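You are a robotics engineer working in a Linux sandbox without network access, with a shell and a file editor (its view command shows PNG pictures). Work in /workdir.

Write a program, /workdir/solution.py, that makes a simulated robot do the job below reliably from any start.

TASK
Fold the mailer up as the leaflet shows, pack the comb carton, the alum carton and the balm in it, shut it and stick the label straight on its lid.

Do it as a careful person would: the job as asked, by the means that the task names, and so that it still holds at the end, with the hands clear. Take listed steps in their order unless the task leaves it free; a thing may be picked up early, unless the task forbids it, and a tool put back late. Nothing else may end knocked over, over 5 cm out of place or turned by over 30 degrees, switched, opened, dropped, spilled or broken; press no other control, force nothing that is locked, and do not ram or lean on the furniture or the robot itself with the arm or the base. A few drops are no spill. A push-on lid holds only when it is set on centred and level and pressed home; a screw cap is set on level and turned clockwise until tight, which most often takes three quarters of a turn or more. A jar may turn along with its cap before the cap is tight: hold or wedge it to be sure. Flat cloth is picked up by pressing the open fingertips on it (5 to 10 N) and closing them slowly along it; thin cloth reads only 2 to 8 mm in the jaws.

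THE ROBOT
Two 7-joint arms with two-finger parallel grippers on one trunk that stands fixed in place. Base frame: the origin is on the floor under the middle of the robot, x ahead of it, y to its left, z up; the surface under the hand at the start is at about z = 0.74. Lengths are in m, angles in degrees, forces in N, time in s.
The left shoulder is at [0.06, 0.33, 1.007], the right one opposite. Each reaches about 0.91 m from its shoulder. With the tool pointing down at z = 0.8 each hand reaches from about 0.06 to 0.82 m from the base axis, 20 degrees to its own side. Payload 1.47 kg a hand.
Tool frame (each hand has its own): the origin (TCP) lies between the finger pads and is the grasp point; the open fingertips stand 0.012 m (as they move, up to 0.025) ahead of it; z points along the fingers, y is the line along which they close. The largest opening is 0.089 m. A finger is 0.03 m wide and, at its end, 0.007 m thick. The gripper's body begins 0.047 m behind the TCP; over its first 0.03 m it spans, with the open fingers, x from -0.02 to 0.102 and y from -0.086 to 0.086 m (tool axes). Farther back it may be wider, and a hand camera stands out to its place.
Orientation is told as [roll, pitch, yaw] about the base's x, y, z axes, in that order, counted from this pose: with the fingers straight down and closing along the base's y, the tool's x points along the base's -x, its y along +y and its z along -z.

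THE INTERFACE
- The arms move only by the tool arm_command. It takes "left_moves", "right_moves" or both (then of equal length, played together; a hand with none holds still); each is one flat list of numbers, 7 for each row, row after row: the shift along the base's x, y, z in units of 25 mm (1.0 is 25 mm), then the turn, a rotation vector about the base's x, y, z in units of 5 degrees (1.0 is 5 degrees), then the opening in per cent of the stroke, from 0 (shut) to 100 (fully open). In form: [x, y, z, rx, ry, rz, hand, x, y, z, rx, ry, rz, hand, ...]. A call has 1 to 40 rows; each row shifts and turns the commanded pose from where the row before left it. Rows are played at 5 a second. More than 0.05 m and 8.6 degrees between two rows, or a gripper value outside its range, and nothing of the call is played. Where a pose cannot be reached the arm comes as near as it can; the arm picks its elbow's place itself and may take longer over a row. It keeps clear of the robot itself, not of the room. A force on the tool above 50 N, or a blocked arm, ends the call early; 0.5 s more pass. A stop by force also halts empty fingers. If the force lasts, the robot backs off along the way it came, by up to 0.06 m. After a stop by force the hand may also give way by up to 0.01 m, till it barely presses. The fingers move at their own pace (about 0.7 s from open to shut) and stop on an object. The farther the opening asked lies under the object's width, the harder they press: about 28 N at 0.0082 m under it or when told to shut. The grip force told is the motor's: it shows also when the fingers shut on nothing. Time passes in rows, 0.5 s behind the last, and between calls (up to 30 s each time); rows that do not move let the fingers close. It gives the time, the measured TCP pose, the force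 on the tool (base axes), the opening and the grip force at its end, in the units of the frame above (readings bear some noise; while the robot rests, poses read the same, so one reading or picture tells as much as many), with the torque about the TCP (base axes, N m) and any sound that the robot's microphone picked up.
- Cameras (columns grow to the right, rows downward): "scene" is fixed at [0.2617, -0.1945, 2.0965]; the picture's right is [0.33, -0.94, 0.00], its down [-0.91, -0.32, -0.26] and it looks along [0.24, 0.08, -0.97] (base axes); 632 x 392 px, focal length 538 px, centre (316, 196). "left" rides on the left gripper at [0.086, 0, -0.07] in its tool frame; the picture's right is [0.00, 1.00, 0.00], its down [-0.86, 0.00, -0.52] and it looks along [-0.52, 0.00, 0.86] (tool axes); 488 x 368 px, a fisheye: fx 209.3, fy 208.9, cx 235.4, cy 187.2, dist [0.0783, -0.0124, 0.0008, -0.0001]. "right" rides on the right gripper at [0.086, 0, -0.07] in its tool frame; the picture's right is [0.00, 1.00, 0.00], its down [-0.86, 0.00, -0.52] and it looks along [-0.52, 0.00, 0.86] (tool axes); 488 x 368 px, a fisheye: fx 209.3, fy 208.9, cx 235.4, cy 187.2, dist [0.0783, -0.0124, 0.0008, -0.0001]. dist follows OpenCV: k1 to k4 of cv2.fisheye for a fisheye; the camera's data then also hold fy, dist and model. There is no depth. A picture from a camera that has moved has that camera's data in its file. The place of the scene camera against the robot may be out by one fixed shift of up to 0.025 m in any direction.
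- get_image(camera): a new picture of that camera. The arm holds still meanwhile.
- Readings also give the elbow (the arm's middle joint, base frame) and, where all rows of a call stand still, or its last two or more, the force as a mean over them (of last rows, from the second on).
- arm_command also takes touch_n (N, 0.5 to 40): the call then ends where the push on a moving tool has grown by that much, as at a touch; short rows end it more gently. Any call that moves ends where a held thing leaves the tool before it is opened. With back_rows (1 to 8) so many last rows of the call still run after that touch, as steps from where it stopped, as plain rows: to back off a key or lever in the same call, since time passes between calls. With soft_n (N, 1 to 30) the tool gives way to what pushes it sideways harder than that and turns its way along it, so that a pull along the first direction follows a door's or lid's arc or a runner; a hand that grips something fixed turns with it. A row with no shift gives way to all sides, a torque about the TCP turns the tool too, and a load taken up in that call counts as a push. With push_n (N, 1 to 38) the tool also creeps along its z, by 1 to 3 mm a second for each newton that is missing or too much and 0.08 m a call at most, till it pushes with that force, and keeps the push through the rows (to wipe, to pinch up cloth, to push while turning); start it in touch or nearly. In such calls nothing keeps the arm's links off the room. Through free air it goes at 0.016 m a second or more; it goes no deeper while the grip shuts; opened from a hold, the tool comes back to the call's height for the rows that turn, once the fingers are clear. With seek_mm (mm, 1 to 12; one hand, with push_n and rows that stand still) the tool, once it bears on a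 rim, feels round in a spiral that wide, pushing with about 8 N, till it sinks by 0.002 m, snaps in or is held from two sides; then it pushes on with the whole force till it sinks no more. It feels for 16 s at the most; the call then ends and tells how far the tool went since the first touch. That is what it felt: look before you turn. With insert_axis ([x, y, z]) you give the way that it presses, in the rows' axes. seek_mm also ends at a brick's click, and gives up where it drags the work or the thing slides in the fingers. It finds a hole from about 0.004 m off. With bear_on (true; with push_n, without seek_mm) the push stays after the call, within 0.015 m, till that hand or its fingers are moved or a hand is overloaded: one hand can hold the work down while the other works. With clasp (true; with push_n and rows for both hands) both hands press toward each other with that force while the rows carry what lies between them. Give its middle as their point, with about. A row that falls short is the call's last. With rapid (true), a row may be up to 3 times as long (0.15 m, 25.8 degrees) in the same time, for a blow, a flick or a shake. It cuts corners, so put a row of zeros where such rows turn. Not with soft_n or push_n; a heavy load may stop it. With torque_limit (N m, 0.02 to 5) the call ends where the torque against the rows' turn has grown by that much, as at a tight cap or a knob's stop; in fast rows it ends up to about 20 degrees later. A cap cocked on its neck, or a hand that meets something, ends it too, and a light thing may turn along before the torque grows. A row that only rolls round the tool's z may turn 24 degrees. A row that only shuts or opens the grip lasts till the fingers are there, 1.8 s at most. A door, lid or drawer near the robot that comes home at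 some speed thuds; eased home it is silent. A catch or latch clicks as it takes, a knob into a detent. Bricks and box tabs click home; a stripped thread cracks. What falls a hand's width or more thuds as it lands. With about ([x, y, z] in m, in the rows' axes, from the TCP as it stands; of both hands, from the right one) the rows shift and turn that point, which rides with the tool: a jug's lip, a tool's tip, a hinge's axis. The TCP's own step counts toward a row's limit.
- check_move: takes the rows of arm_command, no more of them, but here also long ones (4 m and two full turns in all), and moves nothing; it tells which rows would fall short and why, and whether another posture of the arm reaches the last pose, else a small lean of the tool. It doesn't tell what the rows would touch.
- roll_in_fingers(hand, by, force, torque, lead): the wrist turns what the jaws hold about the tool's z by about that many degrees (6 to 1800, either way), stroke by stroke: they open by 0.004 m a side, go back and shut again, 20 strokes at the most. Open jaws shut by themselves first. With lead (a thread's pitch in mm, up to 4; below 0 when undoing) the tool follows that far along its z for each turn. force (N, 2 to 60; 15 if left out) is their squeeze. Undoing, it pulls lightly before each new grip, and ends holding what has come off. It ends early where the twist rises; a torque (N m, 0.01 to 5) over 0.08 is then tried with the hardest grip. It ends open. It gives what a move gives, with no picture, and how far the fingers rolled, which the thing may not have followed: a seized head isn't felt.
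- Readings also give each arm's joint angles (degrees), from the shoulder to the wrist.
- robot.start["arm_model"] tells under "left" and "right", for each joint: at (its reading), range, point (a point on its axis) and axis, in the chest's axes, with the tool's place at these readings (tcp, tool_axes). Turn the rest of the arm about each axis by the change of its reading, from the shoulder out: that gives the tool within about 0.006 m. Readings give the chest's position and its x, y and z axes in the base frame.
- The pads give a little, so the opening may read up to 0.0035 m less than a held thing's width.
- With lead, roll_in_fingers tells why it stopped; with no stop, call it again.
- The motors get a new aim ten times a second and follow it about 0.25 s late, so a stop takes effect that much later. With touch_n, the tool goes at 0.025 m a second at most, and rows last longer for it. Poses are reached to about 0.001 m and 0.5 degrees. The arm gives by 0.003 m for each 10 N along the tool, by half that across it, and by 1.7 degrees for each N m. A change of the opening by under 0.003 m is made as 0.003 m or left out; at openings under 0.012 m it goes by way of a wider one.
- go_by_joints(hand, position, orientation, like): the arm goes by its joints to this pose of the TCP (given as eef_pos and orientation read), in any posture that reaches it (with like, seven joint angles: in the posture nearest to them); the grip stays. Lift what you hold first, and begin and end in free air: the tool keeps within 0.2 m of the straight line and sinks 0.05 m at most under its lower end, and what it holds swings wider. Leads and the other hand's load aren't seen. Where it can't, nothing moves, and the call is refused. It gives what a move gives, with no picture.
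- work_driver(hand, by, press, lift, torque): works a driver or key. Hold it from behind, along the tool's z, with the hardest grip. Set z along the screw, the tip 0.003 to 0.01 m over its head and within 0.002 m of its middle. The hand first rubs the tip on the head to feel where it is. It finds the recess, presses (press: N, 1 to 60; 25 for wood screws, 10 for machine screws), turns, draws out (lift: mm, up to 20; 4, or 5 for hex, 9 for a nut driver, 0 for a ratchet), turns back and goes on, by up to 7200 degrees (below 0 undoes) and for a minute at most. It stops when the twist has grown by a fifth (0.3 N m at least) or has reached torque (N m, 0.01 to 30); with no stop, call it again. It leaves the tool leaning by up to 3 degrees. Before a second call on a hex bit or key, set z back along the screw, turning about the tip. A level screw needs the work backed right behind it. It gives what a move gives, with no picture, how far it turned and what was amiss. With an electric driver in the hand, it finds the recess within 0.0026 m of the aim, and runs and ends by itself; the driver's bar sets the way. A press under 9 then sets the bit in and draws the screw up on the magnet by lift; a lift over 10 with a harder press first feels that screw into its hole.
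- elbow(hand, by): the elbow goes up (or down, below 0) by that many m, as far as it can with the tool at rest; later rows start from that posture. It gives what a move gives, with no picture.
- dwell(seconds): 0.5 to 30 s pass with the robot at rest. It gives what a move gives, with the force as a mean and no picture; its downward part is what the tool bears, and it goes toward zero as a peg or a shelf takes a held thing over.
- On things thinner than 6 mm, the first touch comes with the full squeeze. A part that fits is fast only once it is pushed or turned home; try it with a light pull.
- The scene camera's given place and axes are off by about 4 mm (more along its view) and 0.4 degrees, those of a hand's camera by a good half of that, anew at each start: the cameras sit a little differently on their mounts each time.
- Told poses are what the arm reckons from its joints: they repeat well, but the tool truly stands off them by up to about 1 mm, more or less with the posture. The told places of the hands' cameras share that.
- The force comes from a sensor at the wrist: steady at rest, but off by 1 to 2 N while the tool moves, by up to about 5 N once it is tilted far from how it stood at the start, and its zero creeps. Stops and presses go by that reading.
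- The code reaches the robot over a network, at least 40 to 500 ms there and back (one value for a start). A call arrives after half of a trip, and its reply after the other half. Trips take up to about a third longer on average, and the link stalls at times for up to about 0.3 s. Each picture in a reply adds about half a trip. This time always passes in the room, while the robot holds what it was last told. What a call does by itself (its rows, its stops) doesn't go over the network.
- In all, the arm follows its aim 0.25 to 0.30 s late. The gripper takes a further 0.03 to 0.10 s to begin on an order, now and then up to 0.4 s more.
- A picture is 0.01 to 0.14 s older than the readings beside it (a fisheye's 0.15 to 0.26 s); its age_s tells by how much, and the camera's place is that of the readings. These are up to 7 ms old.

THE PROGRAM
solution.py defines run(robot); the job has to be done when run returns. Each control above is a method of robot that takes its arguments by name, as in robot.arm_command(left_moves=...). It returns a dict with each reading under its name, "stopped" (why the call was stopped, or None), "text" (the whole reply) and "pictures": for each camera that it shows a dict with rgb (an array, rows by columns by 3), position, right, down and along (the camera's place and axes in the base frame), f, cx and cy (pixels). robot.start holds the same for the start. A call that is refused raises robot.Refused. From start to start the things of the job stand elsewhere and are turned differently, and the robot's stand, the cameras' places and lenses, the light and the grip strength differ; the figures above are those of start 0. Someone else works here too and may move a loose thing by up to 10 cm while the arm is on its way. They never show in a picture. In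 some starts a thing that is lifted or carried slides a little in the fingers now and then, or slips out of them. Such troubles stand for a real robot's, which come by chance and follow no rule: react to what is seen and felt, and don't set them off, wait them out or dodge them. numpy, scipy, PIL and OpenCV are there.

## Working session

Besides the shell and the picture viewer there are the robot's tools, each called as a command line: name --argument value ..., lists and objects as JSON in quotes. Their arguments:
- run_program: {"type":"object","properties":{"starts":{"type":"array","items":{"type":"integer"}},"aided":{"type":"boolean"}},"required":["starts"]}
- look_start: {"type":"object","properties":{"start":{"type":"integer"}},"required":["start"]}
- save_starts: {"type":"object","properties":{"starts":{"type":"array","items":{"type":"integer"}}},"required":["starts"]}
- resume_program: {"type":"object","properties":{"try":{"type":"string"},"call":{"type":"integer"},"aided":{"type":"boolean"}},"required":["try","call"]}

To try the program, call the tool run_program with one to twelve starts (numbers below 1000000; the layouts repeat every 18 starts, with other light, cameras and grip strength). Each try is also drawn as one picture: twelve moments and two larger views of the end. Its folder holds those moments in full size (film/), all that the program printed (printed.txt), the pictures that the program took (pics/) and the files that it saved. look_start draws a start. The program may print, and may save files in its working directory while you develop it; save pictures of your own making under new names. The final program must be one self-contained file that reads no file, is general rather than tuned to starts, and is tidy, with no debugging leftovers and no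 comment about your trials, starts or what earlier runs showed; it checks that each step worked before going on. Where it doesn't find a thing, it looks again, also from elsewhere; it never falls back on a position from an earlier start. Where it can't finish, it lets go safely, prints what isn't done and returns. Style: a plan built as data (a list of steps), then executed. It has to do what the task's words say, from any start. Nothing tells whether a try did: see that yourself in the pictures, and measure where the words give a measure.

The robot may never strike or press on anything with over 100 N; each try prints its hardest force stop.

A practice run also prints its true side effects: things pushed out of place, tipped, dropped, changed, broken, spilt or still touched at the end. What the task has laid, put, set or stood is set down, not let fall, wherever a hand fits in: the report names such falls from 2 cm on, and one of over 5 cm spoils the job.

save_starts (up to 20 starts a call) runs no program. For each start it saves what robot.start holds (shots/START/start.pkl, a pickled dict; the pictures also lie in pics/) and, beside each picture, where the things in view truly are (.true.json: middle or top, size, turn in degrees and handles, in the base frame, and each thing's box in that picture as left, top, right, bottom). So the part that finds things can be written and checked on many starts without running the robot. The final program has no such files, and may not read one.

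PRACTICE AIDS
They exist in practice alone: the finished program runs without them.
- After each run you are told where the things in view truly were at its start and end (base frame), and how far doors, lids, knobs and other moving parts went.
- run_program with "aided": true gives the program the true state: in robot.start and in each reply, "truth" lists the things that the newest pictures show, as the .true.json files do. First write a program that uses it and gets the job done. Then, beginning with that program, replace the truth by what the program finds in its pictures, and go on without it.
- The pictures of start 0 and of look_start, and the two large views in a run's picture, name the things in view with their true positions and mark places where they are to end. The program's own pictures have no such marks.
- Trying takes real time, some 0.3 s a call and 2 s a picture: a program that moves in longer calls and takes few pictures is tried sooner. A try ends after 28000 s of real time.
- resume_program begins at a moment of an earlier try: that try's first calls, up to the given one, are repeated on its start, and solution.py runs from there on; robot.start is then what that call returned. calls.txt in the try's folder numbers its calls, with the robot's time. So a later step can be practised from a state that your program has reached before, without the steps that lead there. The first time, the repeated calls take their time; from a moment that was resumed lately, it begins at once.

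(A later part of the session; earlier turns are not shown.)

run_program --starts '[18,19,21,22,23,25,26,28,29,30,31,34]' --aided true

```text
start 18: the program ran to its end; ended at 1766 s after 964 calls; force stops 0; side effects: none; picture: runs/063_start18/film.png
truly, at the start (base frame, m): mailer middle [0.483, -0.081, 0.741], turned -95.0 degrees; comb carton middle [0.646, 0.135, 0.748], turned -134.0 degrees; mailer inside top [0.487, -0.081, 0.743], turned -95.0 degrees; alum carton middle [0.547, 0.182, 0.748], turned 24.0 degrees; balm middle [0.675, 0.326, 0.748], turned 46.0 degrees; label middle [0.636, -0.384, 0.815], turned -57.0 degrees; mailer right front ear middle [0.4, -0.172, 0.741], turned to -0.0 degrees (shut 90.0, open 0.0); mailer right outer wall middle [0.473, -0.196, 0.741], turned to -0.0 degrees (shut 90.0, open 0.0); mailer front wall middle [0.408, -0.074, 0.741], turned to -0.0 degrees (shut 90.0, open 0.0); mailer right wall top middle [0.469, -0.232, 0.741], turned to -0.0 degrees (shut 90.0, open 0.0); mailer right back ear middle [0.548, -0.186, 0.741], turned to 0.0 degrees (shut 90.0, open 0.0); mailer back wall middle [0.559, -0.088, 0.741], turned to -0.0 degrees (shut 90.0, open 0.0); mailer right inner wall middle [0.466, -0.267, 0.741], turned to -0.0 degrees (shut 90.0, open 0.0); mailer left front ear middle [0.418, 0.024, 0.741], turned to -0.0 degrees (shut 90.0, open 0.0); mailer left outer wall middle [0.494, 0.035, 0.741], turned to -0.0 degrees (shut 90.0, open 0.0); mailer left inner wall middle [0.501, 0.105, 0.741], turned to -0.0 degrees (shut 90.0, open 0.0)
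truly, at the end (base frame, m): label middle [0.494, -0.011, 0.807], turned -111.0 degrees; mailer right wall top middle [0.483, -0.074, 0.807], turned to 89.6 degrees (shut 90.0, open 0.0); mailer left wall top middle [0.497, 0.086, 0.807], turned to 82.9 degrees (shut 90.0, open 0.0); mailer right outer wall middle [0.482, -0.077, 0.774], turned to 89.6 degrees (shut 90.0, open 0.0); mailer left outer wall middle [0.497, 0.09, 0.774], turned to 89.6 degrees (shut 90.0, open 0.0); mailer right inner wall middle [0.483, -0.07, 0.775], turned to 89.8 degrees (shut 90.0, open 0.0); mailer left inner wall middle [0.496, 0.082, 0.776], turned to 96.4 degrees (shut 90.0, open 0.0); mailer lid middle [0.49, 0.006, 0.805], turned to 91.5 degrees (shut 90.0, open 0.0); mailer front wall middle [0.446, 0.01, 0.774], turned to 89.4 degrees (shut 90.0, open 0.0); mailer back wall middle [0.532, 0.003, 0.774], turned to 90.9 degrees (shut 90.0, open 0.0); label feeder middle [0.687, -0.351, 0.777], turned -57.0 degrees
truly, parts that move: mailer right front ear turns from 90 (shut) to 0 (open) degrees: -0 at the start, -1 to 90.1 on the way, 89.3 at the end; mailer right outer wall turns from 90 (shut) to 0 (open) degrees: -0 at the start, -0 to 90.4 on the way, 89.6 at the end; mailer front wall turns from 90 (shut) to 0 (open) degrees: -0 at the start, -0 to 91.2 on the way, 89.4 at the end; mailer right wall top turns from 90 (shut) to 0 (open) degrees: -0 at the start, -0 to 99.6 on the way, 89.6 at the end; mailer right back ear turns from 90 (shut) to 0 (open) degrees: 0 at the start, -3.9 to 90 on the way, 89.3 at the end; mailer back wall turns from 90 (shut) to 0 (open) degrees: -0 at the start, -0 to 138.1 on the way, 90.9 at the end; mailer right inner wall turns from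 90 (shut) to 0 (open) degrees: -0 at the start, -0 to 109.8 on the way, 89.8 at the end; mailer left front ear turns from 90 (shut) to 0 (open) degrees: -0 at the start, -1 to 90 on the way, 89.3 at the end

start 19: the program ran to its end; ended at 821 s after 579 calls; force stops 0; side effects: none; picture: runs/063_start19/film.png
truly, at the start (base frame, m): mailer middle [0.295, -0.035, 0.741], turned -93.0 degrees; comb carton middle [0.376, 0.337, 0.748], turned 20.0 degrees; mailer inside top [0.299, -0.035, 0.743], turned -93.0 degrees; alum carton middle [0.269, 0.235, 0.748], turned 170.0 degrees; balm middle [0.443, 0.192, 0.748], turned 48.0 degrees; label middle [0.409, -0.372, 0.815], turned -55.0 degrees; mailer back wall middle [0.371, -0.039, 0.741], turned to -0.0 degrees (shut 90.0, open 0.0); mailer right back ear middle [0.364, -0.137, 0.741], turned to 0.0 degrees (shut 90.0, open 0.0); mailer lid middle [0.445, -0.042, 0.741], turned to -0.0 degrees (shut 90.0, open 0.0); mailer right lid wing middle [0.439, -0.137, 0.741], turned to 0.0 degrees (shut 90.0, open 0.0); mailer right outer wall middle [0.289, -0.151, 0.741], turned to -0.0 degrees (shut 90.0, open 0.0); mailer tuck flap middle [0.516, -0.046, 0.741], turned to -0.0 degrees (shut 90.0, open 0.0); mailer left back ear middle [0.374, 0.06, 0.741], turned to 0.0 degrees (shut 90.0, open 0.0); mailer left lid wing middle [0.449, 0.053, 0.741], turned to 0.0 degrees (shut 90.0, open 0.0); mailer right wall top middle [0.288, -0.186, 0.741], turned to -0.0 degrees (shut 90.0, open 0.0); mailer front wall middle [0.22, -0.031, 0.741], turned to -0.0 degrees (shut 90.0, open 0.0)
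truly, at the end (base frame, m): mailer middle [0.422, 0.008, 0.741], turned -90.0 degrees; comb carton middle [0.376, 0.337, 0.748], turned 20.0 degrees; mailer inside top [0.426, 0.008, 0.743], turned -90.0 degrees; alum carton middle [0.343, 0.454, 0.748], turned 170.0 degrees; balm middle [0.498, 0.333, 0.748], turned 46.0 degrees; label middle [0.409, -0.372, 0.815], turned -55.0 degrees; mailer left lid wing middle [0.463, 0.103, 0.847], turned to 1.1 degrees (shut 90.0, open 0.0); mailer right lid wing middle [0.463, -0.087, 0.847], turned to 1.1 degrees (shut 90.0, open 0.0); mailer tuck flap middle [0.46, 0.008, 0.919], turned to 1.4 degrees (shut 90.0, open 0.0); mailer left wall top middle [0.422, 0.088, 0.807], turned to 83.0 degrees (shut 90.0, open 0.0); mailer right wall top middle [0.422, -0.072, 0.807], turned to 84.8 degrees (shut 90.0, open 0.0); mailer lid middle [0.463, 0.008, 0.848], turned to 1.1 degrees (shut 90.0, open 0.0); mailer left outer wall middle [0.422, 0.092, 0.774], turned to 89.6 degrees (shut 90.0, open 0.0); mailer left inner wall middle [0.422, 0.084, 0.776], turned to 96.3 degrees (shut 90.0, open 0.0); mailer right outer wall middle [0.422, -0.076, 0.774], turned to 89.6 degrees (shut 90.0, open 0.0); mailer right inner wall middle [0.422, -0.068, 0.775], turned to 94.5 degrees (shut 90.0, open 0.0)
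truly, parts that move: mailer back wall turns from 90 (shut) to 0 (open) degrees: -0 at the start, -0 to 138.5 on the way, 90.9 at the end; mailer right back ear turns from 90 (shut) to 0 (open) degrees: 0 at the start, -3.8 to 90 on the way, 89.3 at the end; mailer lid turns from 90 (shut) to 0 (open) degrees: -0 at the start, -0.8 to 12.2 on the way, 1.1 at the end; mailer right lid wing turns from 90 (shut) to 0 (open) degrees: 0 at the start, 0 to 4.3 on the way, 1.1 at the end; mailer right outer wall turns from 90 (shut) to 0 (open) degrees: -0 at the start, -0 to 90.4 on the way, 89.6 at the end; mailer tuck flap turns from 90 (shut) to 0 (open) degrees: -0 at the start, -0 to 1.5 on the way, 1.4 at the end; mailer left back ear turns from 90 (shut) to 0 (open) degrees: 0 at the start, -3.8 to 90 on the way, 89.3 at the end; mailer left lid wing turns from 90 (shut) to 0 (open) degrees: 0 at the start, 0 to 1.3 on the way, 1.1 at the end

start 21: the program ran to its end; ended at 1299 s after 800 calls; force stops 0; side effects: none; picture: runs/063_start21/film.png
truly, at the start (base frame, m): mailer middle [0.441, 0.086, 0.741], turned 113.0 degrees; comb carton middle [0.573, 0.385, 0.748], turned 21.0 degrees; mailer inside top [0.438, 0.084, 0.743], turned 113.0 degrees; alum carton middle [0.269, 0.343, 0.748], turned 99.0 degrees; balm middle [0.262, 0.252, 0.748], turned 41.0 degrees; label middle [0.348, -0.236, 0.815], turned -127.0 degrees; mailer left wall top middle [0.501, -0.054, 0.741], turned to -0.0 degrees (shut 90.0, open 0.0); mailer left outer wall middle [0.487, -0.021, 0.741], turned to -0.0 degrees (shut 90.0, open 0.0); mailer left back ear middle [0.411, -0.034, 0.741], turned to 0.0 degrees (shut 90.0, open 0.0); mailer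 left inner wall middle [0.514, -0.086, 0.741], turned to -0.0 degrees (shut 90.0, open 0.0); mailer left lid wing middle [0.341, -0.06, 0.741], turned to 0.0 degrees (shut 90.0, open 0.0); mailer left front ear middle [0.548, 0.024, 0.741], turned to -0.0 degrees (shut 90.0, open 0.0); mailer back wall middle [0.371, 0.056, 0.741], turned to -0.0 degrees (shut 90.0, open 0.0); label feeder middle [0.397, -0.273, 0.777], turned -127.0 degrees; mailer lid middle [0.303, 0.027, 0.741], turned to -0.0 degrees (shut 90.0, open 0.0); mailer front wall middle [0.511, 0.115, 0.741], turned to -0.0 degrees (shut 90.0, open 0.0)
truly, at the end (base frame, m): label middle [0.348, -0.236, 0.815], turned -127.0 degrees; mailer right wall top middle [0.413, 0.001, 0.807], turned to 85.9 degrees (shut 90.0, open 0.0); mailer left wall top middle [0.433, 0.16, 0.807], turned to 85.3 degrees (shut 90.0, open 0.0); mailer right outer wall middle [0.413, -0.002, 0.774], turned to 89.6 degrees (shut 90.0, open 0.0); mailer left outer wall middle [0.433, 0.163, 0.774], turned to 89.6 degrees (shut 90.0, open 0.0); mailer right inner wall middle [0.414, 0.005, 0.775], turned to 93.4 degrees (shut 90.0, open 0.0); mailer left inner wall middle [0.433, 0.156, 0.775], turned to 94.1 degrees (shut 90.0, open 0.0); label feeder middle [0.397, -0.273, 0.777], turned -127.0 degrees; mailer lid middle [0.424, 0.08, 0.805], turned to 91.5 degrees (shut 90.0, open 0.0); mailer front wall middle [0.38, 0.086, 0.774], turned to 89.3 degrees (shut 90.0, open 0.0); mailer back wall middle [0.466, 0.075, 0.774], turned to 91.1 degrees (shut 90.0, open 0.0); mailer leaflet middle [0.747, 0.025, 0.873], turned -103.0 degrees
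truly, parts that move: mailer left wall top turns from 90 (shut) to 0 (open) degrees: -0 at the start, -1 to 99.8 on the way, 85.3 at the end; mailer left outer wall turns from 90 (shut) to 0 (open) degrees: -0 at the start, -0.1 to 90.4 on the way, 89.6 at the end; mailer left back ear turns from 90 (shut) to 0 (open) degrees: 0 at the start, -3.4 to 90 on the way, 89.3 at the end; mailer left inner wall turns from 90 (shut) to 0 (open) degrees: -0 at the start, -0 to 109.7 on the way, 94.1 at the end; mailer left lid wing turns from 90 (shut) to 0 (open) degrees: 0 at the start, -3.5 to 172 on the way, 94 at the end; mailer left front ear turns from 90 (shut) to 0 (open) degrees: -0 at the start, -1 to 90 on the way, 89.4 at the end; mailer back wall turns from 90 (shut) to 0 (open) degrees: -0 at the start, -0 to 137.9 on the way, 91.1 at the end; mailer lid turns from 90 (shut) to 0 (open) degrees: -0 at the start, -12.6 to 91.5 on the way, 91.5 at the end

start 22: the program ran to its end; ended at 1415 s after 811 calls; force stops 0; side effects: none; picture: runs/063_start22/film.png
truly, at the start (base frame, m): mailer middle [0.455, 0.028, 0.741], turned 172.0 degrees; comb carton middle [0.41, 0.239, 0.748], turned 85.0 degrees; mailer inside top [0.454, 0.024, 0.743], turned 172.0 degrees; alum carton middle [0.527, 0.183, 0.748], turned -76.0 degrees; balm middle [0.337, 0.201, 0.748], turned 48.0 degrees; label middle [0.482, -0.306, 0.815], turned -127.0 degrees; mailer left lid wing middle [0.529, -0.133, 0.741], turned to 0.0 degrees (shut 90.0, open 0.0); mailer left back ear middle [0.542, -0.06, 0.741], turned to 0.0 degrees (shut 90.0, open 0.0); mailer lid middle [0.434, -0.122, 0.741], turned to -0.0 degrees (shut 90.0, open 0.0); mailer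 back wall middle [0.444, -0.048, 0.741], turned to -0.0 degrees (shut 90.0, open 0.0); mailer tuck flap middle [0.424, -0.191, 0.741], turned to -0.0 degrees (shut 90.0, open 0.0); mailer left outer wall middle [0.57, 0.012, 0.741], turned to -0.0 degrees (shut 90.0, open 0.0); mailer left wall top middle [0.605, 0.007, 0.741], turned to -0.0 degrees (shut 90.0, open 0.0); mailer left inner wall middle [0.64, 0.002, 0.741], turned to -0.0 degrees (shut 90.0, open 0.0); mailer right lid wing middle [0.34, -0.107, 0.741], turned to 0.0 degrees (shut 90.0, open 0.0); mailer right back ear middle [0.347, -0.033, 0.741], turned to 0.0 degrees (shut 90.0, open 0.0)
truly, at the end (base frame, m): label middle [0.48, -0.01, 0.806], turned -98.0 degrees; mailer right wall top middle [0.473, -0.068, 0.807], turned to 86.9 degrees (shut 90.0, open 0.0); mailer left wall top middle [0.492, 0.091, 0.807], turned to 85.9 degrees (shut 90.0, open 0.0); mailer right outer wall middle [0.473, -0.072, 0.774], turned to 89.6 degrees (shut 90.0, open 0.0); mailer left outer wall middle [0.493, 0.094, 0.774], turned to 89.6 degrees (shut 90.0, open 0.0); mailer left inner wall middle [0.492, 0.087, 0.775], turned to 93.5 degrees (shut 90.0, open 0.0); mailer lid middle [0.483, 0.011, 0.805], turned to 91.5 degrees (shut 90.0, open 0.0); label feeder middle [0.531, -0.342, 0.777], turned -127.0 degrees; mailer front wall middle [0.439, 0.017, 0.774], turned to 89.3 degrees (shut 90.0, open 0.0); mailer leaflet middle [0.84, -0.082, 0.873], turned -89.0 degrees
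truly, parts that move: mailer left lid wing turns from 90 (shut) to 0 (open) degrees: 0 at the start, -2.5 to 172 on the way, 95.2 at the end; mailer left back ear turns from 90 (shut) to 0 (open) degrees: 0 at the start, -3.9 to 90 on the way, 89.5 at the end; mailer lid turns from 90 (shut) to 0 (open) degrees: -0 at the start, -12 to 91.5 on the way, 91.5 at the end; mailer back wall turns from 90 (shut) to 0 (open) degrees: -0 at the start, -0 to 138.1 on the way, 91.1 at the end; mailer tuck flap turns from 90 (shut) to 0 (open) degrees: -0 at the start, -0.3 to 115 on the way, 88.1 at the end; mailer left outer wall turns from 90 (shut) to 0 (open) degrees: -0 at the start, -0.1 to 90.4 on the way, 89.6 at the end; mailer left wall top turns from 90 (shut) to 0 (open) degrees: -0 at the start, -0.9 to 99.7 on the way, 85.9 at the end; mailer left inner wall turns from 90 (shut) to 0 (open) degrees: -0 at the start, -0 to 110.3 on the way, 93.5 at the end

start 23: the program ran to its end; ended at 1476 s after 933 calls; force stops 0; side effects: none; picture: runs/063_start23/film.png
truly, at the start (base frame, m): mailer middle [0.469, 0.035, 0.741], turned 113.0 degrees; comb carton middle [0.416, 0.347, 0.748], turned 124.0 degrees; mailer inside top [0.465, 0.033, 0.743], turned 113.0 degrees; alum carton middle [0.305, 0.282, 0.748], turned 130.0 degrees; balm middle [0.281, 0.175, 0.748], turned -12.0 degrees; label middle [0.317, -0.242, 0.815], turned -68.0 degrees; label feeder middle [0.374, -0.219, 0.777], turned -68.0 degrees; mailer left lid wing middle [0.37, -0.111, 0.741], turned to 0.0 degrees (shut 90.0, open 0.0); mailer left back ear middle [0.44, -0.085, 0.741], turned to 0.0 degrees (shut 90.0, open 0.0); mailer lid middle [0.331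, -0.024, 0.741], turned to -0.0 degrees (shut 90.0, open 0.0); mailer right inner wall middle [0.396, 0.207, 0.741], turned to -0.0 degrees (shut 90.0, open 0.0); mailer back wall middle [0.399, 0.005, 0.741], turned to -0.0 degrees (shut 90.0, open 0.0); mailer right wall top middle [0.409, 0.175, 0.741], turned to -0.0 degrees (shut 90.0, open 0.0); mailer tuck flap middle [0.266, -0.052, 0.741], turned to -0.0 degrees (shut 90.0, open 0.0); mailer left outer wall middle [0.515, -0.072, 0.741], turned to -0.0 degrees (shut 90.0, open 0.0); mailer right outer wall middle [0.423, 0.142, 0.741], turned to -0.0 degrees (shut 90.0, open 0.0)
truly, at the end (base frame, m): mailer middle [0.514, 0.101, 0.741], turned -97.0 degrees; comb carton middle [0.5, 0.102, 0.751], turned 88.0 degrees; mailer inside top [0.518, 0.101, 0.743], turned -97.0 degrees; alum carton middle [0.529, 0.137, 0.761], turned 173.0 degrees; balm middle [0.506, 0.075, 0.766], turned 12.0 degrees; label middle [0.317, -0.242, 0.815], turned -68.0 degrees; mailer right lid wing middle [0.526, 0.029, 0.848], turned to 95.3 degrees (shut 90.0, open 0.0); mailer left lid wing middle [0.544, 0.165, 0.848], turned to 101.5 degrees (shut 90.0, open 0.0); mailer tuck flap middle [0.534, 0.099, 0.904], turned to 62.4 degrees (shut 90.0, open 0.0); mailer right wall top middle [0.503, 0.022, 0.807], turned to 87.2 degrees (shut 90.0, open 0.0); mailer left wall top middle [0.524, 0.181, 0.807], turned to 89.7 degrees (shut 90.0, open 0.0); mailer lid middle [0.558, 0.096, 0.848], turned to -0.8 degrees (shut 90.0, open 0.0); mailer right outer wall middle [0.503, 0.019, 0.774], turned to 89.6 degrees (shut 90.0, open 0.0); mailer left outer wall middle [0.524, 0.184, 0.774], turned to 89.6 degrees (shut 90.0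, open 0.0); mailer right inner wall middle [0.504, 0.026, 0.775], turned to 92.1 degrees (shut 90.0, open 0.0); mailer left inner wall middle [0.523, 0.177, 0.775], turned to 89.6 degrees (shut 90.0, open 0.0)
truly, parts that move: mailer left lid wing turns from 90 (shut) to 0 (open) degrees: 0 at the start, -4.3 to 172 on the way, 101.5 at the end; mailer left back ear turns from 90 (shut) to 0 (open) degrees: 0 at the start, -3.2 to 90 on the way, 89.3 at the end; mailer lid turns from 90 (shut) to 0 (open) degrees: -0 at the start, -11.5 to 12.4 on the way, -0.8 at the end; mailer right inner wall turns from 90 (shut) to 0 (open) degrees: -0 at the start, -0 to 110 on the way, 92.1 at the end; mailer back wall turns from 90 (shut) to 0 (open) degrees: -0 at the start, -0 to 137.7 on the way, 89.5 at the end; mailer right wall top turns from 90 (shut) to 0 (open) degrees: -0 at the start, -0 to 99.8 on the way, 87.2 at the end; mailer tuck flap turns from 90 (shut) to 0 (open) degrees: -0 at the start, -0.7 to 68.1 on the way, 62.4 at the end; mailer left outer wall turns from 90 (shut) to 0 (open) degrees: -0 at the start, -0.1 to 90.4 on the way, 89.6 at the end

start 25: the program ran to its end; ended at 1564 s after 799 calls; force stops 0; side effects: none; picture: runs/063_start25/film.png
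truly, at the start (base frame, m): mailer middle [0.399, -0.021, 0.741], turned -120.0 degrees; comb carton middle [0.629, 0.251, 0.748], turned 45.0 degrees; mailer inside top [0.402, -0.023, 0.743], turned -120.0 degrees; alum carton middle [0.356, 0.33, 0.748], turned 1.0 degrees; balm middle [0.336, 0.212, 0.748], turned -115.0 degrees; label middle [0.398, -0.359, 0.815], turned -97.0 degrees; mailer right outer wall middle [0.34, -0.121, 0.741], turned to -0.0 degrees (shut 90.0, open 0.0); mailer right back ear middle [0.413, -0.144, 0.741], turned to 0.0 degrees (shut 90.0, open 0.0); mailer back wall middle [0.465, -0.06, 0.741], turned to -0.0 degrees (shut 90.0, open 0.0); mailer right front ear middle [0.285, -0.069, 0.741], turned to -0.0 degrees (shut 90.0, open 0.0); mailer front wall middle [0.334, 0.017, 0.741], turned to 0.0 degrees (shut 90.0, open 0.0); mailer right wall top middle [0.322, -0.152, 0.741], turned to -0.0 degrees (shut 90.0, open 0.0); mailer right inner wall middle [0.304, -0.182, 0.741], turned to -0.0 degrees (shut 90.0, open 0.0); mailer right lid wing middle [0.479, -0.179, 0.741], turned to 0.0 degrees (shut 90.0, open 0.0); mailer lid middle [0.529, -0.098, 0.741], turned to -0.0 degrees (shut 90.0, open 0.0); mailer left back ear middle [0.513, 0.026, 0.741], turned to 0.0 degrees (shut 90.0, open 0.0)
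truly, at the end (base frame, m): label middle [0.462, -0.031, 0.806], turned -98.0 degrees; mailer right wall top middle [0.455, -0.09, 0.807], turned to 85.0 degrees (shut 90.0, open 0.0); mailer left wall top middle [0.478, 0.069, 0.807], turned to 81.9 degrees (shut 90.0, open 0.0); mailer right outer wall middle [0.454, -0.093, 0.774], turned to 89.6 degrees (shut 90.0, open 0.0); mailer left outer wall middle [0.478, 0.072, 0.774], turned to 89.6 degrees (shut 90.0, open 0.0); mailer left inner wall middle [0.477, 0.065, 0.776], turned to 97.4 degrees (shut 90.0, open 0.0); label feeder middle [0.458, -0.366, 0.777], turned -97.0 degrees; mailer lid middle [0.467, -0.01, 0.805], turned to 91.5 degrees (shut 90.0, open 0.0); mailer front wall middle [0.423, -0.004, 0.774], turned to 89.3 degrees (shut 90.0, open 0.0); mailer leaflet middle [0.777, -0.16, 0.873], turned -84.0 degrees
truly, parts that move: mailer right outer wall turns from 90 (shut) to 0 (open) degrees: -0 at the start, -0 to 90.4 on the way, 89.6 at the end; mailer right back ear turns from 90 (shut) to 0 (open) degrees: 0 at the start, -4.5 to 90 on the way, 89.3 at the end; mailer back wall turns from 90 (shut) to 0 (open) degrees: -0 at the start, -0 to 138.5 on the way, 91.1 at the end; mailer right front ear turns from 90 (shut) to 0 (open) degrees: -0 at the start, -1 to 90.1 on the way, 89.3 at the end; mailer front wall turns from 90 (shut) to 0 (open) degrees: 0 at the start, 0 to 91.2 on the way, 89.3 at the end; mailer right wall top turns from 90 (shut) to 0 (open) degrees: -0 at the start, -0 to 98.6 on the way, 85 at the end; mailer right inner wall turns from 90 (shut) to 0 (open) degrees: -0 at the start, -0 to 109.3 on the way, 94.3 at the end; mailer right lid wing turns from 90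 (shut) to 0 (open) degrees: 0 at the start, 0 to 172 on the way, 101.7 at the end

start 26: the program ran to its end; ended at 1228 s after 894 calls; force stops 0; side effects: none; picture: runs/063_start26/film.png
truly, at the start (base frame, m): mailer middle [0.319, 0.104, 0.741], turned -110.0 degrees; comb carton middle [0.58, 0.261, 0.748], turned -121.0 degrees; mailer inside top [0.323, 0.102, 0.743], turned -110.0 degrees; alum carton middle [0.398, 0.35, 0.748], turned 32.0 degrees; balm middle [0.326, 0.436, 0.748], turned -137.0 degrees; label middle [0.326, -0.299, 0.815], turned -97.0 degrees; mailer leaflet middle [0.724, -0.038, 0.873], turned -106.0 degrees; mailer tuck flap middle [0.528, 0.03, 0.741], turned to -0.0 degrees (shut 90.0, open 0.0); mailer right lid wing middle [0.428, -0.036, 0.741], turned to 0.0 degrees (shut 90.0, open 0.0); mailer lid middle [0.461, 0.053, 0.741], turned to -0.0 degrees (shut 90.0, open 0.0); mailer right back ear middle [0.356, -0.014, 0.741], turned to 0.0 degrees (shut 90.0, open 0.0); mailer back wall middle [0.391, 0.078, 0.741], turned to -0.0 degrees (shut 90.0, open 0.0); mailer left lid wing middle [0.492, 0.144, 0.741], turned to 0.0 degrees (shut 90.0, open 0.0); mailer left back ear middle [0.422, 0.172, 0.741], turned to 0.0 degrees (shut 90.0, open 0.0); mailer left inner wall middle [0.382, 0.28, 0.741], turned to -0.0 degrees (shut 90.0, open 0.0); mailer right outer wall middle [0.281, -0.006, 0.741], turned to -0.0 degrees (shut 90.0, open 0.0)
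truly, at the end (base frame, m): label middle [0.406, 0.012, 0.806], turned -97.0 degrees; mailer left inner wall middle [0.421, 0.136, 0.8], turned to 66.4 degrees (shut 90.0, open 0.0); mailer right wall top middle [0.398, -0.046, 0.807], turned to 86.9 degrees (shut 90.0, open 0.0); mailer left wall top middle [0.424, 0.166, 0.786], turned to 54.9 degrees (shut 90.0, open 0.0); mailer right outer wall middle [0.397, -0.049, 0.774], turned to 89.6 degrees (shut 90.0, open 0.0); mailer left front ear middle [0.393, 0.118, 0.772], turned to 83.7 degrees (shut 90.0, open 0.0); mailer right inner wall middle [0.398, -0.042, 0.775], turned to 92.4 degrees (shut 90.0, open 0.0); mailer left outer wall middle [0.421, 0.141, 0.762], turned to 39.3 degrees (shut 90.0, open 0.0); label feeder middle [0.386, -0.307, 0.777], turned -97.0 degrees; mailer lid middle [0.411, 0.033, 0.804], turned to 94.5 degrees (shut 90.0, open 0.0); mailer front wall middle [0.365, 0.039, 0.774], turned to 90.0 degrees (shut 90.0, open 0.0); mailer tuck flap middle [0.369, 0.039, 0.773], turned to 84.8 degrees (shut 90.0, open 0.0); mailer back wall middle [0.452, 0.028, 0.774], turned to 88.6 degrees (shut 90.0, open 0.0); mailer leaflet middle [0.724, -0.038, 0.873], turned -106.0 degrees
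truly, parts that move: mailer tuck flap turns from 90 (shut) to 0 (open) degrees: -0 at the start, -0.9 to 115 on the way, 84.8 at the end; mailer right lid wing turns from 90 (shut) to 0 (open) degrees: 0 at the start, -0.1 to 172 on the way, 93.5 at the end; mailer lid turns from 90 (shut) to 0 (open) degrees: -0 at the start, -8.4 to 94.6 on the way, 94.5 at the end; mailer right back ear turns from 90 (shut) to 0 (open) degrees: 0 at the start, -3.4 to 90 on the way, 89.3 at the end; mailer back wall turns from 90 (shut) to 0 (open) degrees: -0 at the start, -0 to 138.1 on the way, 88.6 at the end; mailer left lid wing turns from 90 (shut) to 0 (open) degrees: 0 at the start, -2.5 to 172 on the way, 127.9 at the end; mailer left back ear turns from 90 (shut) to 0 (open) degrees: 0 at the start, -3.4 to 90.1 on the way, 82.4 at the end; mailer left inner wall turns from 90 (shut) to 0 (open) degrees: -0 at the start, -0 to 111.5 on the way, 66.4 at the end

start 28: the program ran to its end; ended at 1414 s after 802 calls; force stops 0; side effects: none; picture: runs/063_start28/film.png
truly, at the start (base frame, m): mailer middle [0.411, 0.05, 0.741], turned -124.0 degrees; comb carton middle [0.536, 0.317, 0.748], turned 127.0 degrees; mailer inside top [0.414, 0.048, 0.743], turned -124.0 degrees; alum carton middle [0.423, 0.285, 0.748], turned 172.0 degrees; balm middle [0.515, 0.425, 0.748], turned -69.0 degrees; label middle [0.437, -0.317, 0.815], turned -96.0 degrees; mailer right back ear middle [0.416, -0.073, 0.741], turned to 0.0 degrees (shut 90.0, open 0.0); mailer right outer wall middle [0.345, -0.046, 0.741], turned to -0.0 degrees (shut 90.0, open 0.0); mailer left front ear middle [0.405, 0.174, 0.741], turned to -0.0 degrees (shut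 90.0, open 0.0); mailer right wall top middle [0.325, -0.075, 0.741], turned to -0.0 degrees (shut 90.0, open 0.0); mailer left inner wall middle [0.516, 0.205, 0.741], turned to -0.0 degrees (shut 90.0, open 0.0); mailer right inner wall middle [0.305, -0.104, 0.741], turned to -0.0 degrees (shut 90.0, open 0.0); mailer left wall top middle [0.496, 0.176, 0.741], turned to -0.0 degrees (shut 90.0, open 0.0); mailer back wall middle [0.474, 0.007, 0.741], turned to -0.0 degrees (shut 90.0, open 0.0); mailer right lid wing middle [0.48, -0.112, 0.741], turned to 0.0 degrees (shut 90.0, open 0.0); mailer right front ear middle [0.294, 0.01, 0.741], turned to -0.0 degrees (shut 90.0, open 0.0)
truly, at the end (base frame, m): label middle [0.476, -0.007, 0.806], turned -98.0 degrees; mailer right wall top middle [0.469, -0.068, 0.807], turned to 84.4 degrees (shut 90.0, open 0.0); mailer left wall top middle [0.491, 0.091, 0.807], turned to 85.1 degrees (shut 90.0, open 0.0); mailer right outer wall middle [0.469, -0.071, 0.774], turned to 89.6 degrees (shut 90.0, open 0.0); mailer right inner wall middle [0.47, -0.064, 0.776], turned to 94.9 degrees (shut 90.0, open 0.0); mailer left outer wall middle [0.491, 0.095, 0.774], turned to 89.6 degrees (shut 90.0, open 0.0); label feeder middle [0.498, -0.323, 0.777], turned -96.0 degrees; mailer lid middle [0.481, 0.012, 0.805], turned to 91.5 degrees (shut 90.0, open 0.0); mailer front wall middle [0.437, 0.018, 0.774], turned to 89.3 degrees (shut 90.0, open 0.0); mailer back wall middle [0.523, 0.006, 0.774], turned to 91.0 degrees (shut 90.0, open 0.0); mailer leaflet middle [0.767, 0.094, 0.873], turned -84.0 degrees
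truly, parts that move: mailer right back ear turns from 90 (shut) to 0 (open) degrees: 0 at the start, -4.4 to 90 on the way, 89.3 at the end; mailer right outer wall turns from 90 (shut) to 0 (open) degrees: -0 at the start, -0 to 90.4 on the way, 89.6 at the end; mailer left front ear turns from 90 (shut) to 0 (open) degrees: -0 at the start, -1 to 90 on the way, 89.8 at the end; mailer right wall top turns from 90 (shut) to 0 (open) degrees: -0 at the start, -0.1 to 98.4 on the way, 84.4 at the end; mailer left inner wall turns from 90 (shut) to 0 (open) degrees: -0 at the start, -0 to 109.7 on the way, 94.2 at the end; mailer right inner wall turns from 90 (shut) to 0 (open) degrees: -0 at the start, -0 to 109 on the way, 94.9 at the end; mailer left wall top turns from 90 (shut) to 0 (open) degrees: -0 at the start, -0.9 to 98.8 on the way, 85.1 at the end; mailer back wall turns from 90 (shut) to 0 (open) degrees: -0 at the start, -0 to 138.5 on the way, 91 at the end

start 29: the program ran to its end; ended at 991 s after 677 calls; force stops 0; side effects: none; picture: runs/063_start29/film.png
truly, at the start (base frame, m): mailer middle [0.451, 0.084, 0.741], turned -123.0 degrees; comb carton middle [0.667, 0.305, 0.748], turned -42.0 degrees; mailer inside top [0.454, 0.082, 0.743], turned -123.0 degrees; alum carton middle [0.35, 0.235, 0.748], turned -125.0 degrees; balm middle [0.452, 0.289, 0.748], turned 87.0 degrees; label middle [0.548, -0.282, 0.815], turned -63.0 degrees; mailer left front ear middle [0.442, 0.208, 0.741], turned to -0.0 degrees (shut 90.0, open 0.0); mailer right inner wall middle [0.349, -0.072, 0.741], turned to -0.0 degrees (shut 90.0, open 0.0); mailer right wall top middle [0.368, -0.043, 0.741], turned to -0.0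 degrees (shut 90.0, open 0.0); mailer left inner wall middle [0.552, 0.241, 0.741], turned to -0.0 degrees (shut 90.0, open 0.0); mailer right outer wall middle [0.387, -0.013, 0.741], turned to -0.0 degrees (shut 90.0, open 0.0); mailer left wall top middle [0.533, 0.212, 0.741], turned to -0.0 degrees (shut 90.0, open 0.0); mailer right back ear middle [0.459, -0.039, 0.741], turned to 0.0 degrees (shut 90.0, open 0.0); mailer left outer wall middle [0.514, 0.182, 0.741], turned to -0.0 degrees (shut 90.0, open 0.0); mailer right front ear middle [0.335, 0.042, 0.741], turned to -0.0 degrees (shut 90.0, open 0.0); mailer right lid wing middle [0.524, -0.077, 0.741], turned to 0.0 degrees (shut 90.0, open 0.0)
truly, at the end (base frame, m): mailer middle [0.481, 0.058, 0.741], turned -97.0 degrees; comb carton middle [0.467, 0.059, 0.751], turned -91.0 degrees; mailer inside top [0.485, 0.058, 0.743], turned -97.0 degrees; alum carton middle [0.497, 0.094, 0.761], turned -8.0 degrees; balm middle [0.474, 0.032, 0.766], turned 111.0 degrees; label middle [0.548, -0.282, 0.815], turned -63.0 degrees; mailer right lid wing middle [0.512, -0.042, 0.847], turned to -0.3 degrees (shut 90.0, open 0.0); mailer left lid wing middle [0.535, 0.147, 0.847], turned to -0.0 degrees (shut 90.0, open 0.0); mailer tuck flap middle [0.498, 0.056, 0.903], turned to 63.3 degrees (shut 90.0, open 0.0); mailer right wall top middle [0.471, -0.022, 0.807], turned to 82.7 degrees (shut 90.0, open 0.0); mailer left wall top middle [0.491, 0.138, 0.807], turned to 84.7 degrees (shut 90.0, open 0.0); mailer lid middle [0.524, 0.053, 0.848], turned to 0.4 degrees (shut 90.0, open 0.0); mailer right outer wall middle [0.471, -0.025, 0.774], turned to 89.6 degrees (shut 90.0, open 0.0); mailer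 right inner wall middle [0.472, -0.018, 0.776], turned to 96.6 degrees (shut 90.0, open 0.0); mailer left outer wall middle [0.491, 0.141, 0.774], turned to 89.6 degrees (shut 90.0, open 0.0); mailer left inner wall middle [0.49, 0.134, 0.775], turned to 94.6 degrees (shut 90.0, open 0.0)
truly, parts that move: mailer left front ear turns from 90 (shut) to 0 (open) degrees: -0 at the start, -1 to 90 on the way, 89.3 at the end; mailer right inner wall turns from 90 (shut) to 0 (open) degrees: -0 at the start, -0 to 109.6 on the way, 96.6 at the end; mailer right wall top turns from 90 (shut) to 0 (open) degrees: -0 at the start, -0 to 98.4 on the way, 82.7 at the end; mailer left inner wall turns from 90 (shut) to 0 (open) degrees: -0 at the start, -0 to 108.4 on the way, 94.6 at the end; mailer right outer wall turns from 90 (shut) to 0 (open) degrees: -0 at the start, -0 to 90.4 on the way, 89.6 at the end; mailer left wall top turns from 90 (shut) to 0 (open) degrees: -0 at the start, -1 to 98.7 on the way, 84.7 at the end; mailer right back ear turns from 90 (shut) to 0 (open) degrees: 0 at the start, -3.2 to 90 on the way, 89.3 at the end; mailer left outer wall turns from 90 (shut) to 0 (open) degrees: -0 at the start, -0.1 to 90.4 on the way, 89.6 at the end

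start 30: the program ran to its end; ended at 1211 s after 816 calls; force stops 0; side effects: none; picture: runs/063_start30/film.png
truly, at the start (base frame, m): mailer middle [0.35, 0.031, 0.741], turned -83.0 degrees; comb carton middle [0.465, 0.235, 0.748], turned 22.0 degrees; mailer inside top [0.354, 0.031, 0.743], turned -83.0 degrees; alum carton middle [0.432, 0.398, 0.748], turned -84.0 degrees; balm middle [0.323, 0.382, 0.748], turned -111.0 degrees; label middle [0.335, -0.263, 0.815], turned -84.0 degrees; mailer back wall middle [0.426, 0.04, 0.741], turned to -0.0 degrees (shut 90.0, open 0.0); mailer lid middle [0.5, 0.048, 0.741], turned to -0.0 degrees (shut 90.0, open 0.0); mailer right back ear middle [0.435, -0.059, 0.741], turned to 0.0 degrees (shut 90.0, open 0.0); mailer right lid wing middle [0.509, -0.047, 0.741], turned to 0.0 degrees (shut 90.0, open 0.0); mailer tuck flap middle [0.57, 0.056, 0.741], turned to -0.0 degrees (shut 90.0, open 0.0); mailer right outer wall middle [0.363, -0.084, 0.741], turned to -0.0 degrees (shut 90.0, open 0.0); mailer left lid wing middle [0.487, 0.143, 0.741], turned to 0.0 degrees (shut 90.0, open 0.0); mailer left back ear middle [0.413, 0.137, 0.741], turned to 0.0 degrees (shut 90.0, open 0.0); mailer right wall top middle [0.367, -0.12, 0.741], turned to -0.0 degrees (shut 90.0, open 0.0); mailer right inner wall middle [0.371, -0.155, 0.741], turned to -0.0 degrees (shut 90.0, open 0.0)
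truly, at the end (base frame, m): label middle [0.479, 0.056, 0.806], turned -94.0 degrees; mailer right wall top middle [0.475, -0.003, 0.808], turned to 72.1 degrees (shut 90.0, open 0.0); mailer left wall top middle [0.484, 0.159, 0.807], turned to 86.6 degrees (shut 90.0, open 0.0); mailer right outer wall middle [0.475, -0.005, 0.774], turned to 88.3 degrees (shut 90.0, open 0.0); mailer left lid wing middle [0.486, 0.149, 0.781], turned to 93.5 degrees (shut 90.0, open 0.0); mailer left outer wall middle [0.484, 0.162, 0.774], turned to 89.6 degrees (shut 90.0, open 0.0); mailer right inner wall middle [0.476, 0.013, 0.78], turned to 85.2 degrees (shut 90.0, open 0.0); label feeder middle [0.396, -0.256, 0.777], turned -84.0 degrees; mailer lid middle [0.48, 0.079, 0.804], turned to 92.2 degrees (shut 90.0, open 0.0); mailer front wall middle [0.435, 0.081, 0.774], turned to 88.2 degrees (shut 90.0, open 0.0); mailer tuck flap middle [0.439, 0.081, 0.773], turned to 87.3 degrees (shut 90.0, open 0.0); mailer back wall middle [0.522, 0.076, 0.774], turned to 91.0 degrees (shut 90.0, open 0.0); mailer leaflet middle [0.764, 0.129, 0.873], turned -81.0 degrees
truly, parts that move: mailer back wall turns from 90 (shut) to 0 (open) degrees: -0 at the start, -0 to 138 on the way, 91 at the end; mailer lid turns from 90 (shut) to 0 (open) degrees: -0 at the start, -8 to 92.3 on the way, 92.2 at the end; mailer right back ear turns from 90 (shut) to 0 (open) degrees: 0 at the start, -2.9 to 90 on the way, 89.3 at the end; mailer right lid wing turns from 90 (shut) to 0 (open) degrees: 0 at the start, -0.1 to 172 on the way, 113.3 at the end; mailer tuck flap turns from 90 (shut) to 0 (open) degrees: -0 at the start, -0.7 to 122.9 on the way, 87.3 at the end; mailer right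 outer wall turns from 90 (shut) to 0 (open) degrees: -0 at the start, -0 to 90.4 on the way, 88.3 at the end; mailer left lid wing turns from 90 (shut) to 0 (open) degrees: 0 at the start, -3.3 to 172 on the way, 93.5 at the end; mailer left back ear turns from 90 (shut) to 0 (open) degrees: 0 at the start, -3.4 to 90 on the way, 89.3 at the end

start 31: the program ran to its end; ended at 1119 s after 800 calls; force stops 0; side effects: none; picture: runs/063_start31/film.png
truly, at the start (base frame, m): mailer middle [0.323, -0.003, 0.741], turned -81.0 degrees; comb carton middle [0.577, 0.231, 0.748], turned 171.0 degrees; mailer inside top [0.327, -0.002, 0.743], turned -81.0 degrees; alum carton middle [0.445, 0.254, 0.748], turned 113.0 degrees; balm middle [0.413, 0.345, 0.748], turned -167.0 degrees; label middle [0.398, -0.394, 0.815], turned -54.0 degrees; mailer right back ear middle [0.411, -0.089, 0.741], turned to 0.0 degrees (shut 90.0, open 0.0); mailer right lid wing middle [0.485, -0.075, 0.741], turned to 0.0 degrees (shut 90.0, open 0.0); mailer right wall top middle [0.346, -0.153, 0.741], turned to -0.0 degrees (shut 90.0, open 0.0); mailer right inner wall middle [0.351, -0.187, 0.741], turned to -0.0 degrees (shut 90.0, open 0.0); mailer right outer wall middle [0.34, -0.117, 0.741], turned to -0.0 degrees (shut 90.0, open 0.0); label feeder middle [0.447, -0.358, 0.777], turned -54.0 degrees; mailer back wall middle [0.399, 0.009, 0.741], turned to -0.0 degrees (shut 90.0, open 0.0); mailer lid middle [0.472, 0.02, 0.741], turned to -0.0 degrees (shut 90.0, open 0.0); mailer right front ear middle [0.264, -0.111, 0.741], turned to -0.0 degrees (shut 90.0, open 0.0); mailer tuck flap middle [0.542, 0.03, 0.741], turned to -0.0 degrees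 (shut 90.0, open 0.0)
truly, at the end (base frame, m): label middle [0.456, -0.018, 0.806], turned -95.0 degrees; mailer right wall top middle [0.452, -0.075, 0.807], turned to 87.5 degrees (shut 90.0, open 0.0); mailer left wall top middle [0.463, 0.085, 0.807], turned to 84.2 degrees (shut 90.0, open 0.0); mailer right outer wall middle [0.452, -0.079, 0.774], turned to 89.6 degrees (shut 90.0, open 0.0); mailer left outer wall middle [0.463, 0.088, 0.774], turned to 89.6 degrees (shut 90.0, open 0.0); mailer left inner wall middle [0.463, 0.081, 0.776], turned to 95.1 degrees (shut 90.0, open 0.0); mailer lid middle [0.458, 0.005, 0.805], turned to 91.5 degrees (shut 90.0, open 0.0); label feeder middle [0.447, -0.358, 0.777], turned -54.0 degrees; mailer front wall middle [0.414, 0.008, 0.774], turned to 89.3 degrees (shut 90.0, open 0.0); mailer leaflet middle [0.767, -0.073, 0.873], turned -96.0 degrees
truly, parts that move: mailer right back ear turns from 90 (shut) to 0 (open) degrees: 0 at the start, -2.9 to 90 on the way, 89.3 at the end; mailer right lid wing turns from 90 (shut) to 0 (open) degrees: 0 at the start, -1.5 to 172 on the way, 101.1 at the end; mailer right wall top turns from 90 (shut) to 0 (open) degrees: -0 at the start, -0 to 99.8 on the way, 87.5 at the end; mailer right inner wall turns from 90 (shut) to 0 (open) degrees: -0 at the start, -0 to 110.1 on the way, 91.9 at the end; mailer right outer wall turns from 90 (shut) to 0 (open) degrees: -0 at the start, -0 to 90.4 on the way, 89.6 at the end; mailer back wall turns from 90 (shut) to 0 (open) degrees: -0 at the start, -0 to 137.7 on the way, 91.1 at the end; mailer lid turns from 90 (shut) to 0 (open) degrees: -0 at the start, -11.2 to 91.5 on the way, 91.5 at the end; mailer right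 front ear turns from 90 (shut) to 0 (open) degrees: -0 at the start, -1.1 to 90.1 on the way, 89.3 at the end

start 34: the program ran to its end; ended at 1327 s after 835 calls; force stops 0; side effects: none; picture: runs/063_start34/film.png
truly, at the start (base frame, m): mailer middle [0.336, 0.134, 0.741], turned -108.0 degrees; comb carton middle [0.608, 0.345, 0.748], turned 3.0 degrees; mailer inside top [0.34, 0.133, 0.743], turned -108.0 degrees; alum carton middle [0.421, 0.384, 0.748], turned 163.0 degrees; balm middle [0.367, 0.495, 0.748], turned 44.0 degrees; label middle [0.324, -0.238, 0.815], turned -73.0 degrees; mailer lid middle [0.479, 0.087, 0.741], turned to -0.0 degrees (shut 90.0, open 0.0); mailer back wall middle [0.409, 0.11, 0.741], turned to -0.0 degrees (shut 90.0, open 0.0); mailer right lid wing middle [0.449, -0.003, 0.741], turned to 0.0 degrees (shut 90.0, open 0.0); mailer tuck flap middle [0.547, 0.065, 0.741], turned to -0.0 degrees (shut 90.0, open 0.0); mailer right back ear middle [0.376, 0.017, 0.741], turned to 0.0 degrees (shut 90.0, open 0.0); mailer left lid wing middle [0.508, 0.178, 0.741], turned to 0.0 degrees (shut 90.0, open 0.0); mailer left back ear middle [0.438, 0.205, 0.741], turned to 0.0 degrees (shut 90.0, open 0.0); mailer right outer wall middle [0.3, 0.024, 0.741], turned to -0.0 degrees (shut 90.0, open 0.0); mailer left inner wall middle [0.394, 0.312, 0.741], turned to -0.0 degrees (shut 90.0, open 0.0); mailer right wall top middle [0.289, -0.01, 0.741], turned to -0.0 degrees (shut 90.0, open 0.0)
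truly, at the end (base frame, m): mailer middle [0.474, 0.111, 0.741], turned -91.0 degrees; comb carton middle [0.454, 0.113, 0.751], turned 96.0 degrees; balm middle [0.466, 0.083, 0.766], turned 77.0 degrees; label middle [0.324, -0.238, 0.815], turned -73.0 degrees; mailer right lid wing middle [0.469, 0.041, 0.813], turned to 94.0 degrees (shut 90.0, open 0.0); mailer right wall top middle [0.473, 0.031, 0.807], turned to 86.0 degrees (shut 90.0, open 0.0); mailer left wall top middle [0.476, 0.191, 0.807], turned to 86.4 degrees (shut 90.0, open 0.0); mailer left lid wing middle [0.472, 0.179, 0.813], turned to 100.0 degrees (shut 90.0, open 0.0); mailer tuck flap middle [0.422, 0.112, 0.851], turned to 49.6 degrees (shut 90.0, open 0.0); mailer right outer wall middle [0.472, 0.027, 0.774], turned to 89.6 degrees (shut 90.0, open 0.0); mailer left outer wall middle [0.476, 0.194, 0.774], turned to 89.6 degrees (shut 90.0, open 0.0); mailer right inner wall middle [0.473, 0.035, 0.775], turned to 93.3 degrees (shut 90.0, open 0.0); mailer lid middle [0.484, 0.111, 0.832], turned to 51.6 degrees (shut 90.0, open 0.0); label feeder middle [0.382, -0.221, 0.777], turned -73.0 degrees; mailer front wall middle [0.431, 0.112, 0.774], turned to 90.7 degrees (shut 90.0, open 0.0); mailer leaflet middle [0.812, 0.028, 0.873], turned -81.0 degrees
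truly, parts that move: mailer lid turns from 90 (shut) to 0 (open) degrees: -0 at the start, -11.6 to 86.1 on the way, 51.6 at the end; mailer back wall turns from 90 (shut) to 0 (open) degrees: -0 at the start, -0 to 138.6 on the way, 90.9 at the end; mailer right lid wing turns from 90 (shut) to 0 (open) degrees: 0 at the start, -0.1 to 172 on the way, 94 at the end; mailer tuck flap turns from 90 (shut) to 0 (open) degrees: -0 at the start, -1.1 to 115 on the way, 49.6 at the end; mailer right back ear turns from 90 (shut) to 0 (open) degrees: 0 at the start, -4.2 to 90.1 on the way, 89.3 at the end; mailer left lid wing turns from 90 (shut) to 0 (open) degrees: 0 at the start, 0 to 172 on the way, 100 at the end; mailer left back ear turns from 90 (shut) to 0 (open) degrees: 0 at the start, -4.2 to 90 on the way, 89.3 at the end; mailer right outer wall turns from 90 (shut) to 0 (open) degrees: -0 at the start, -0 to 90.4 on the way, 89.6 at the end
```

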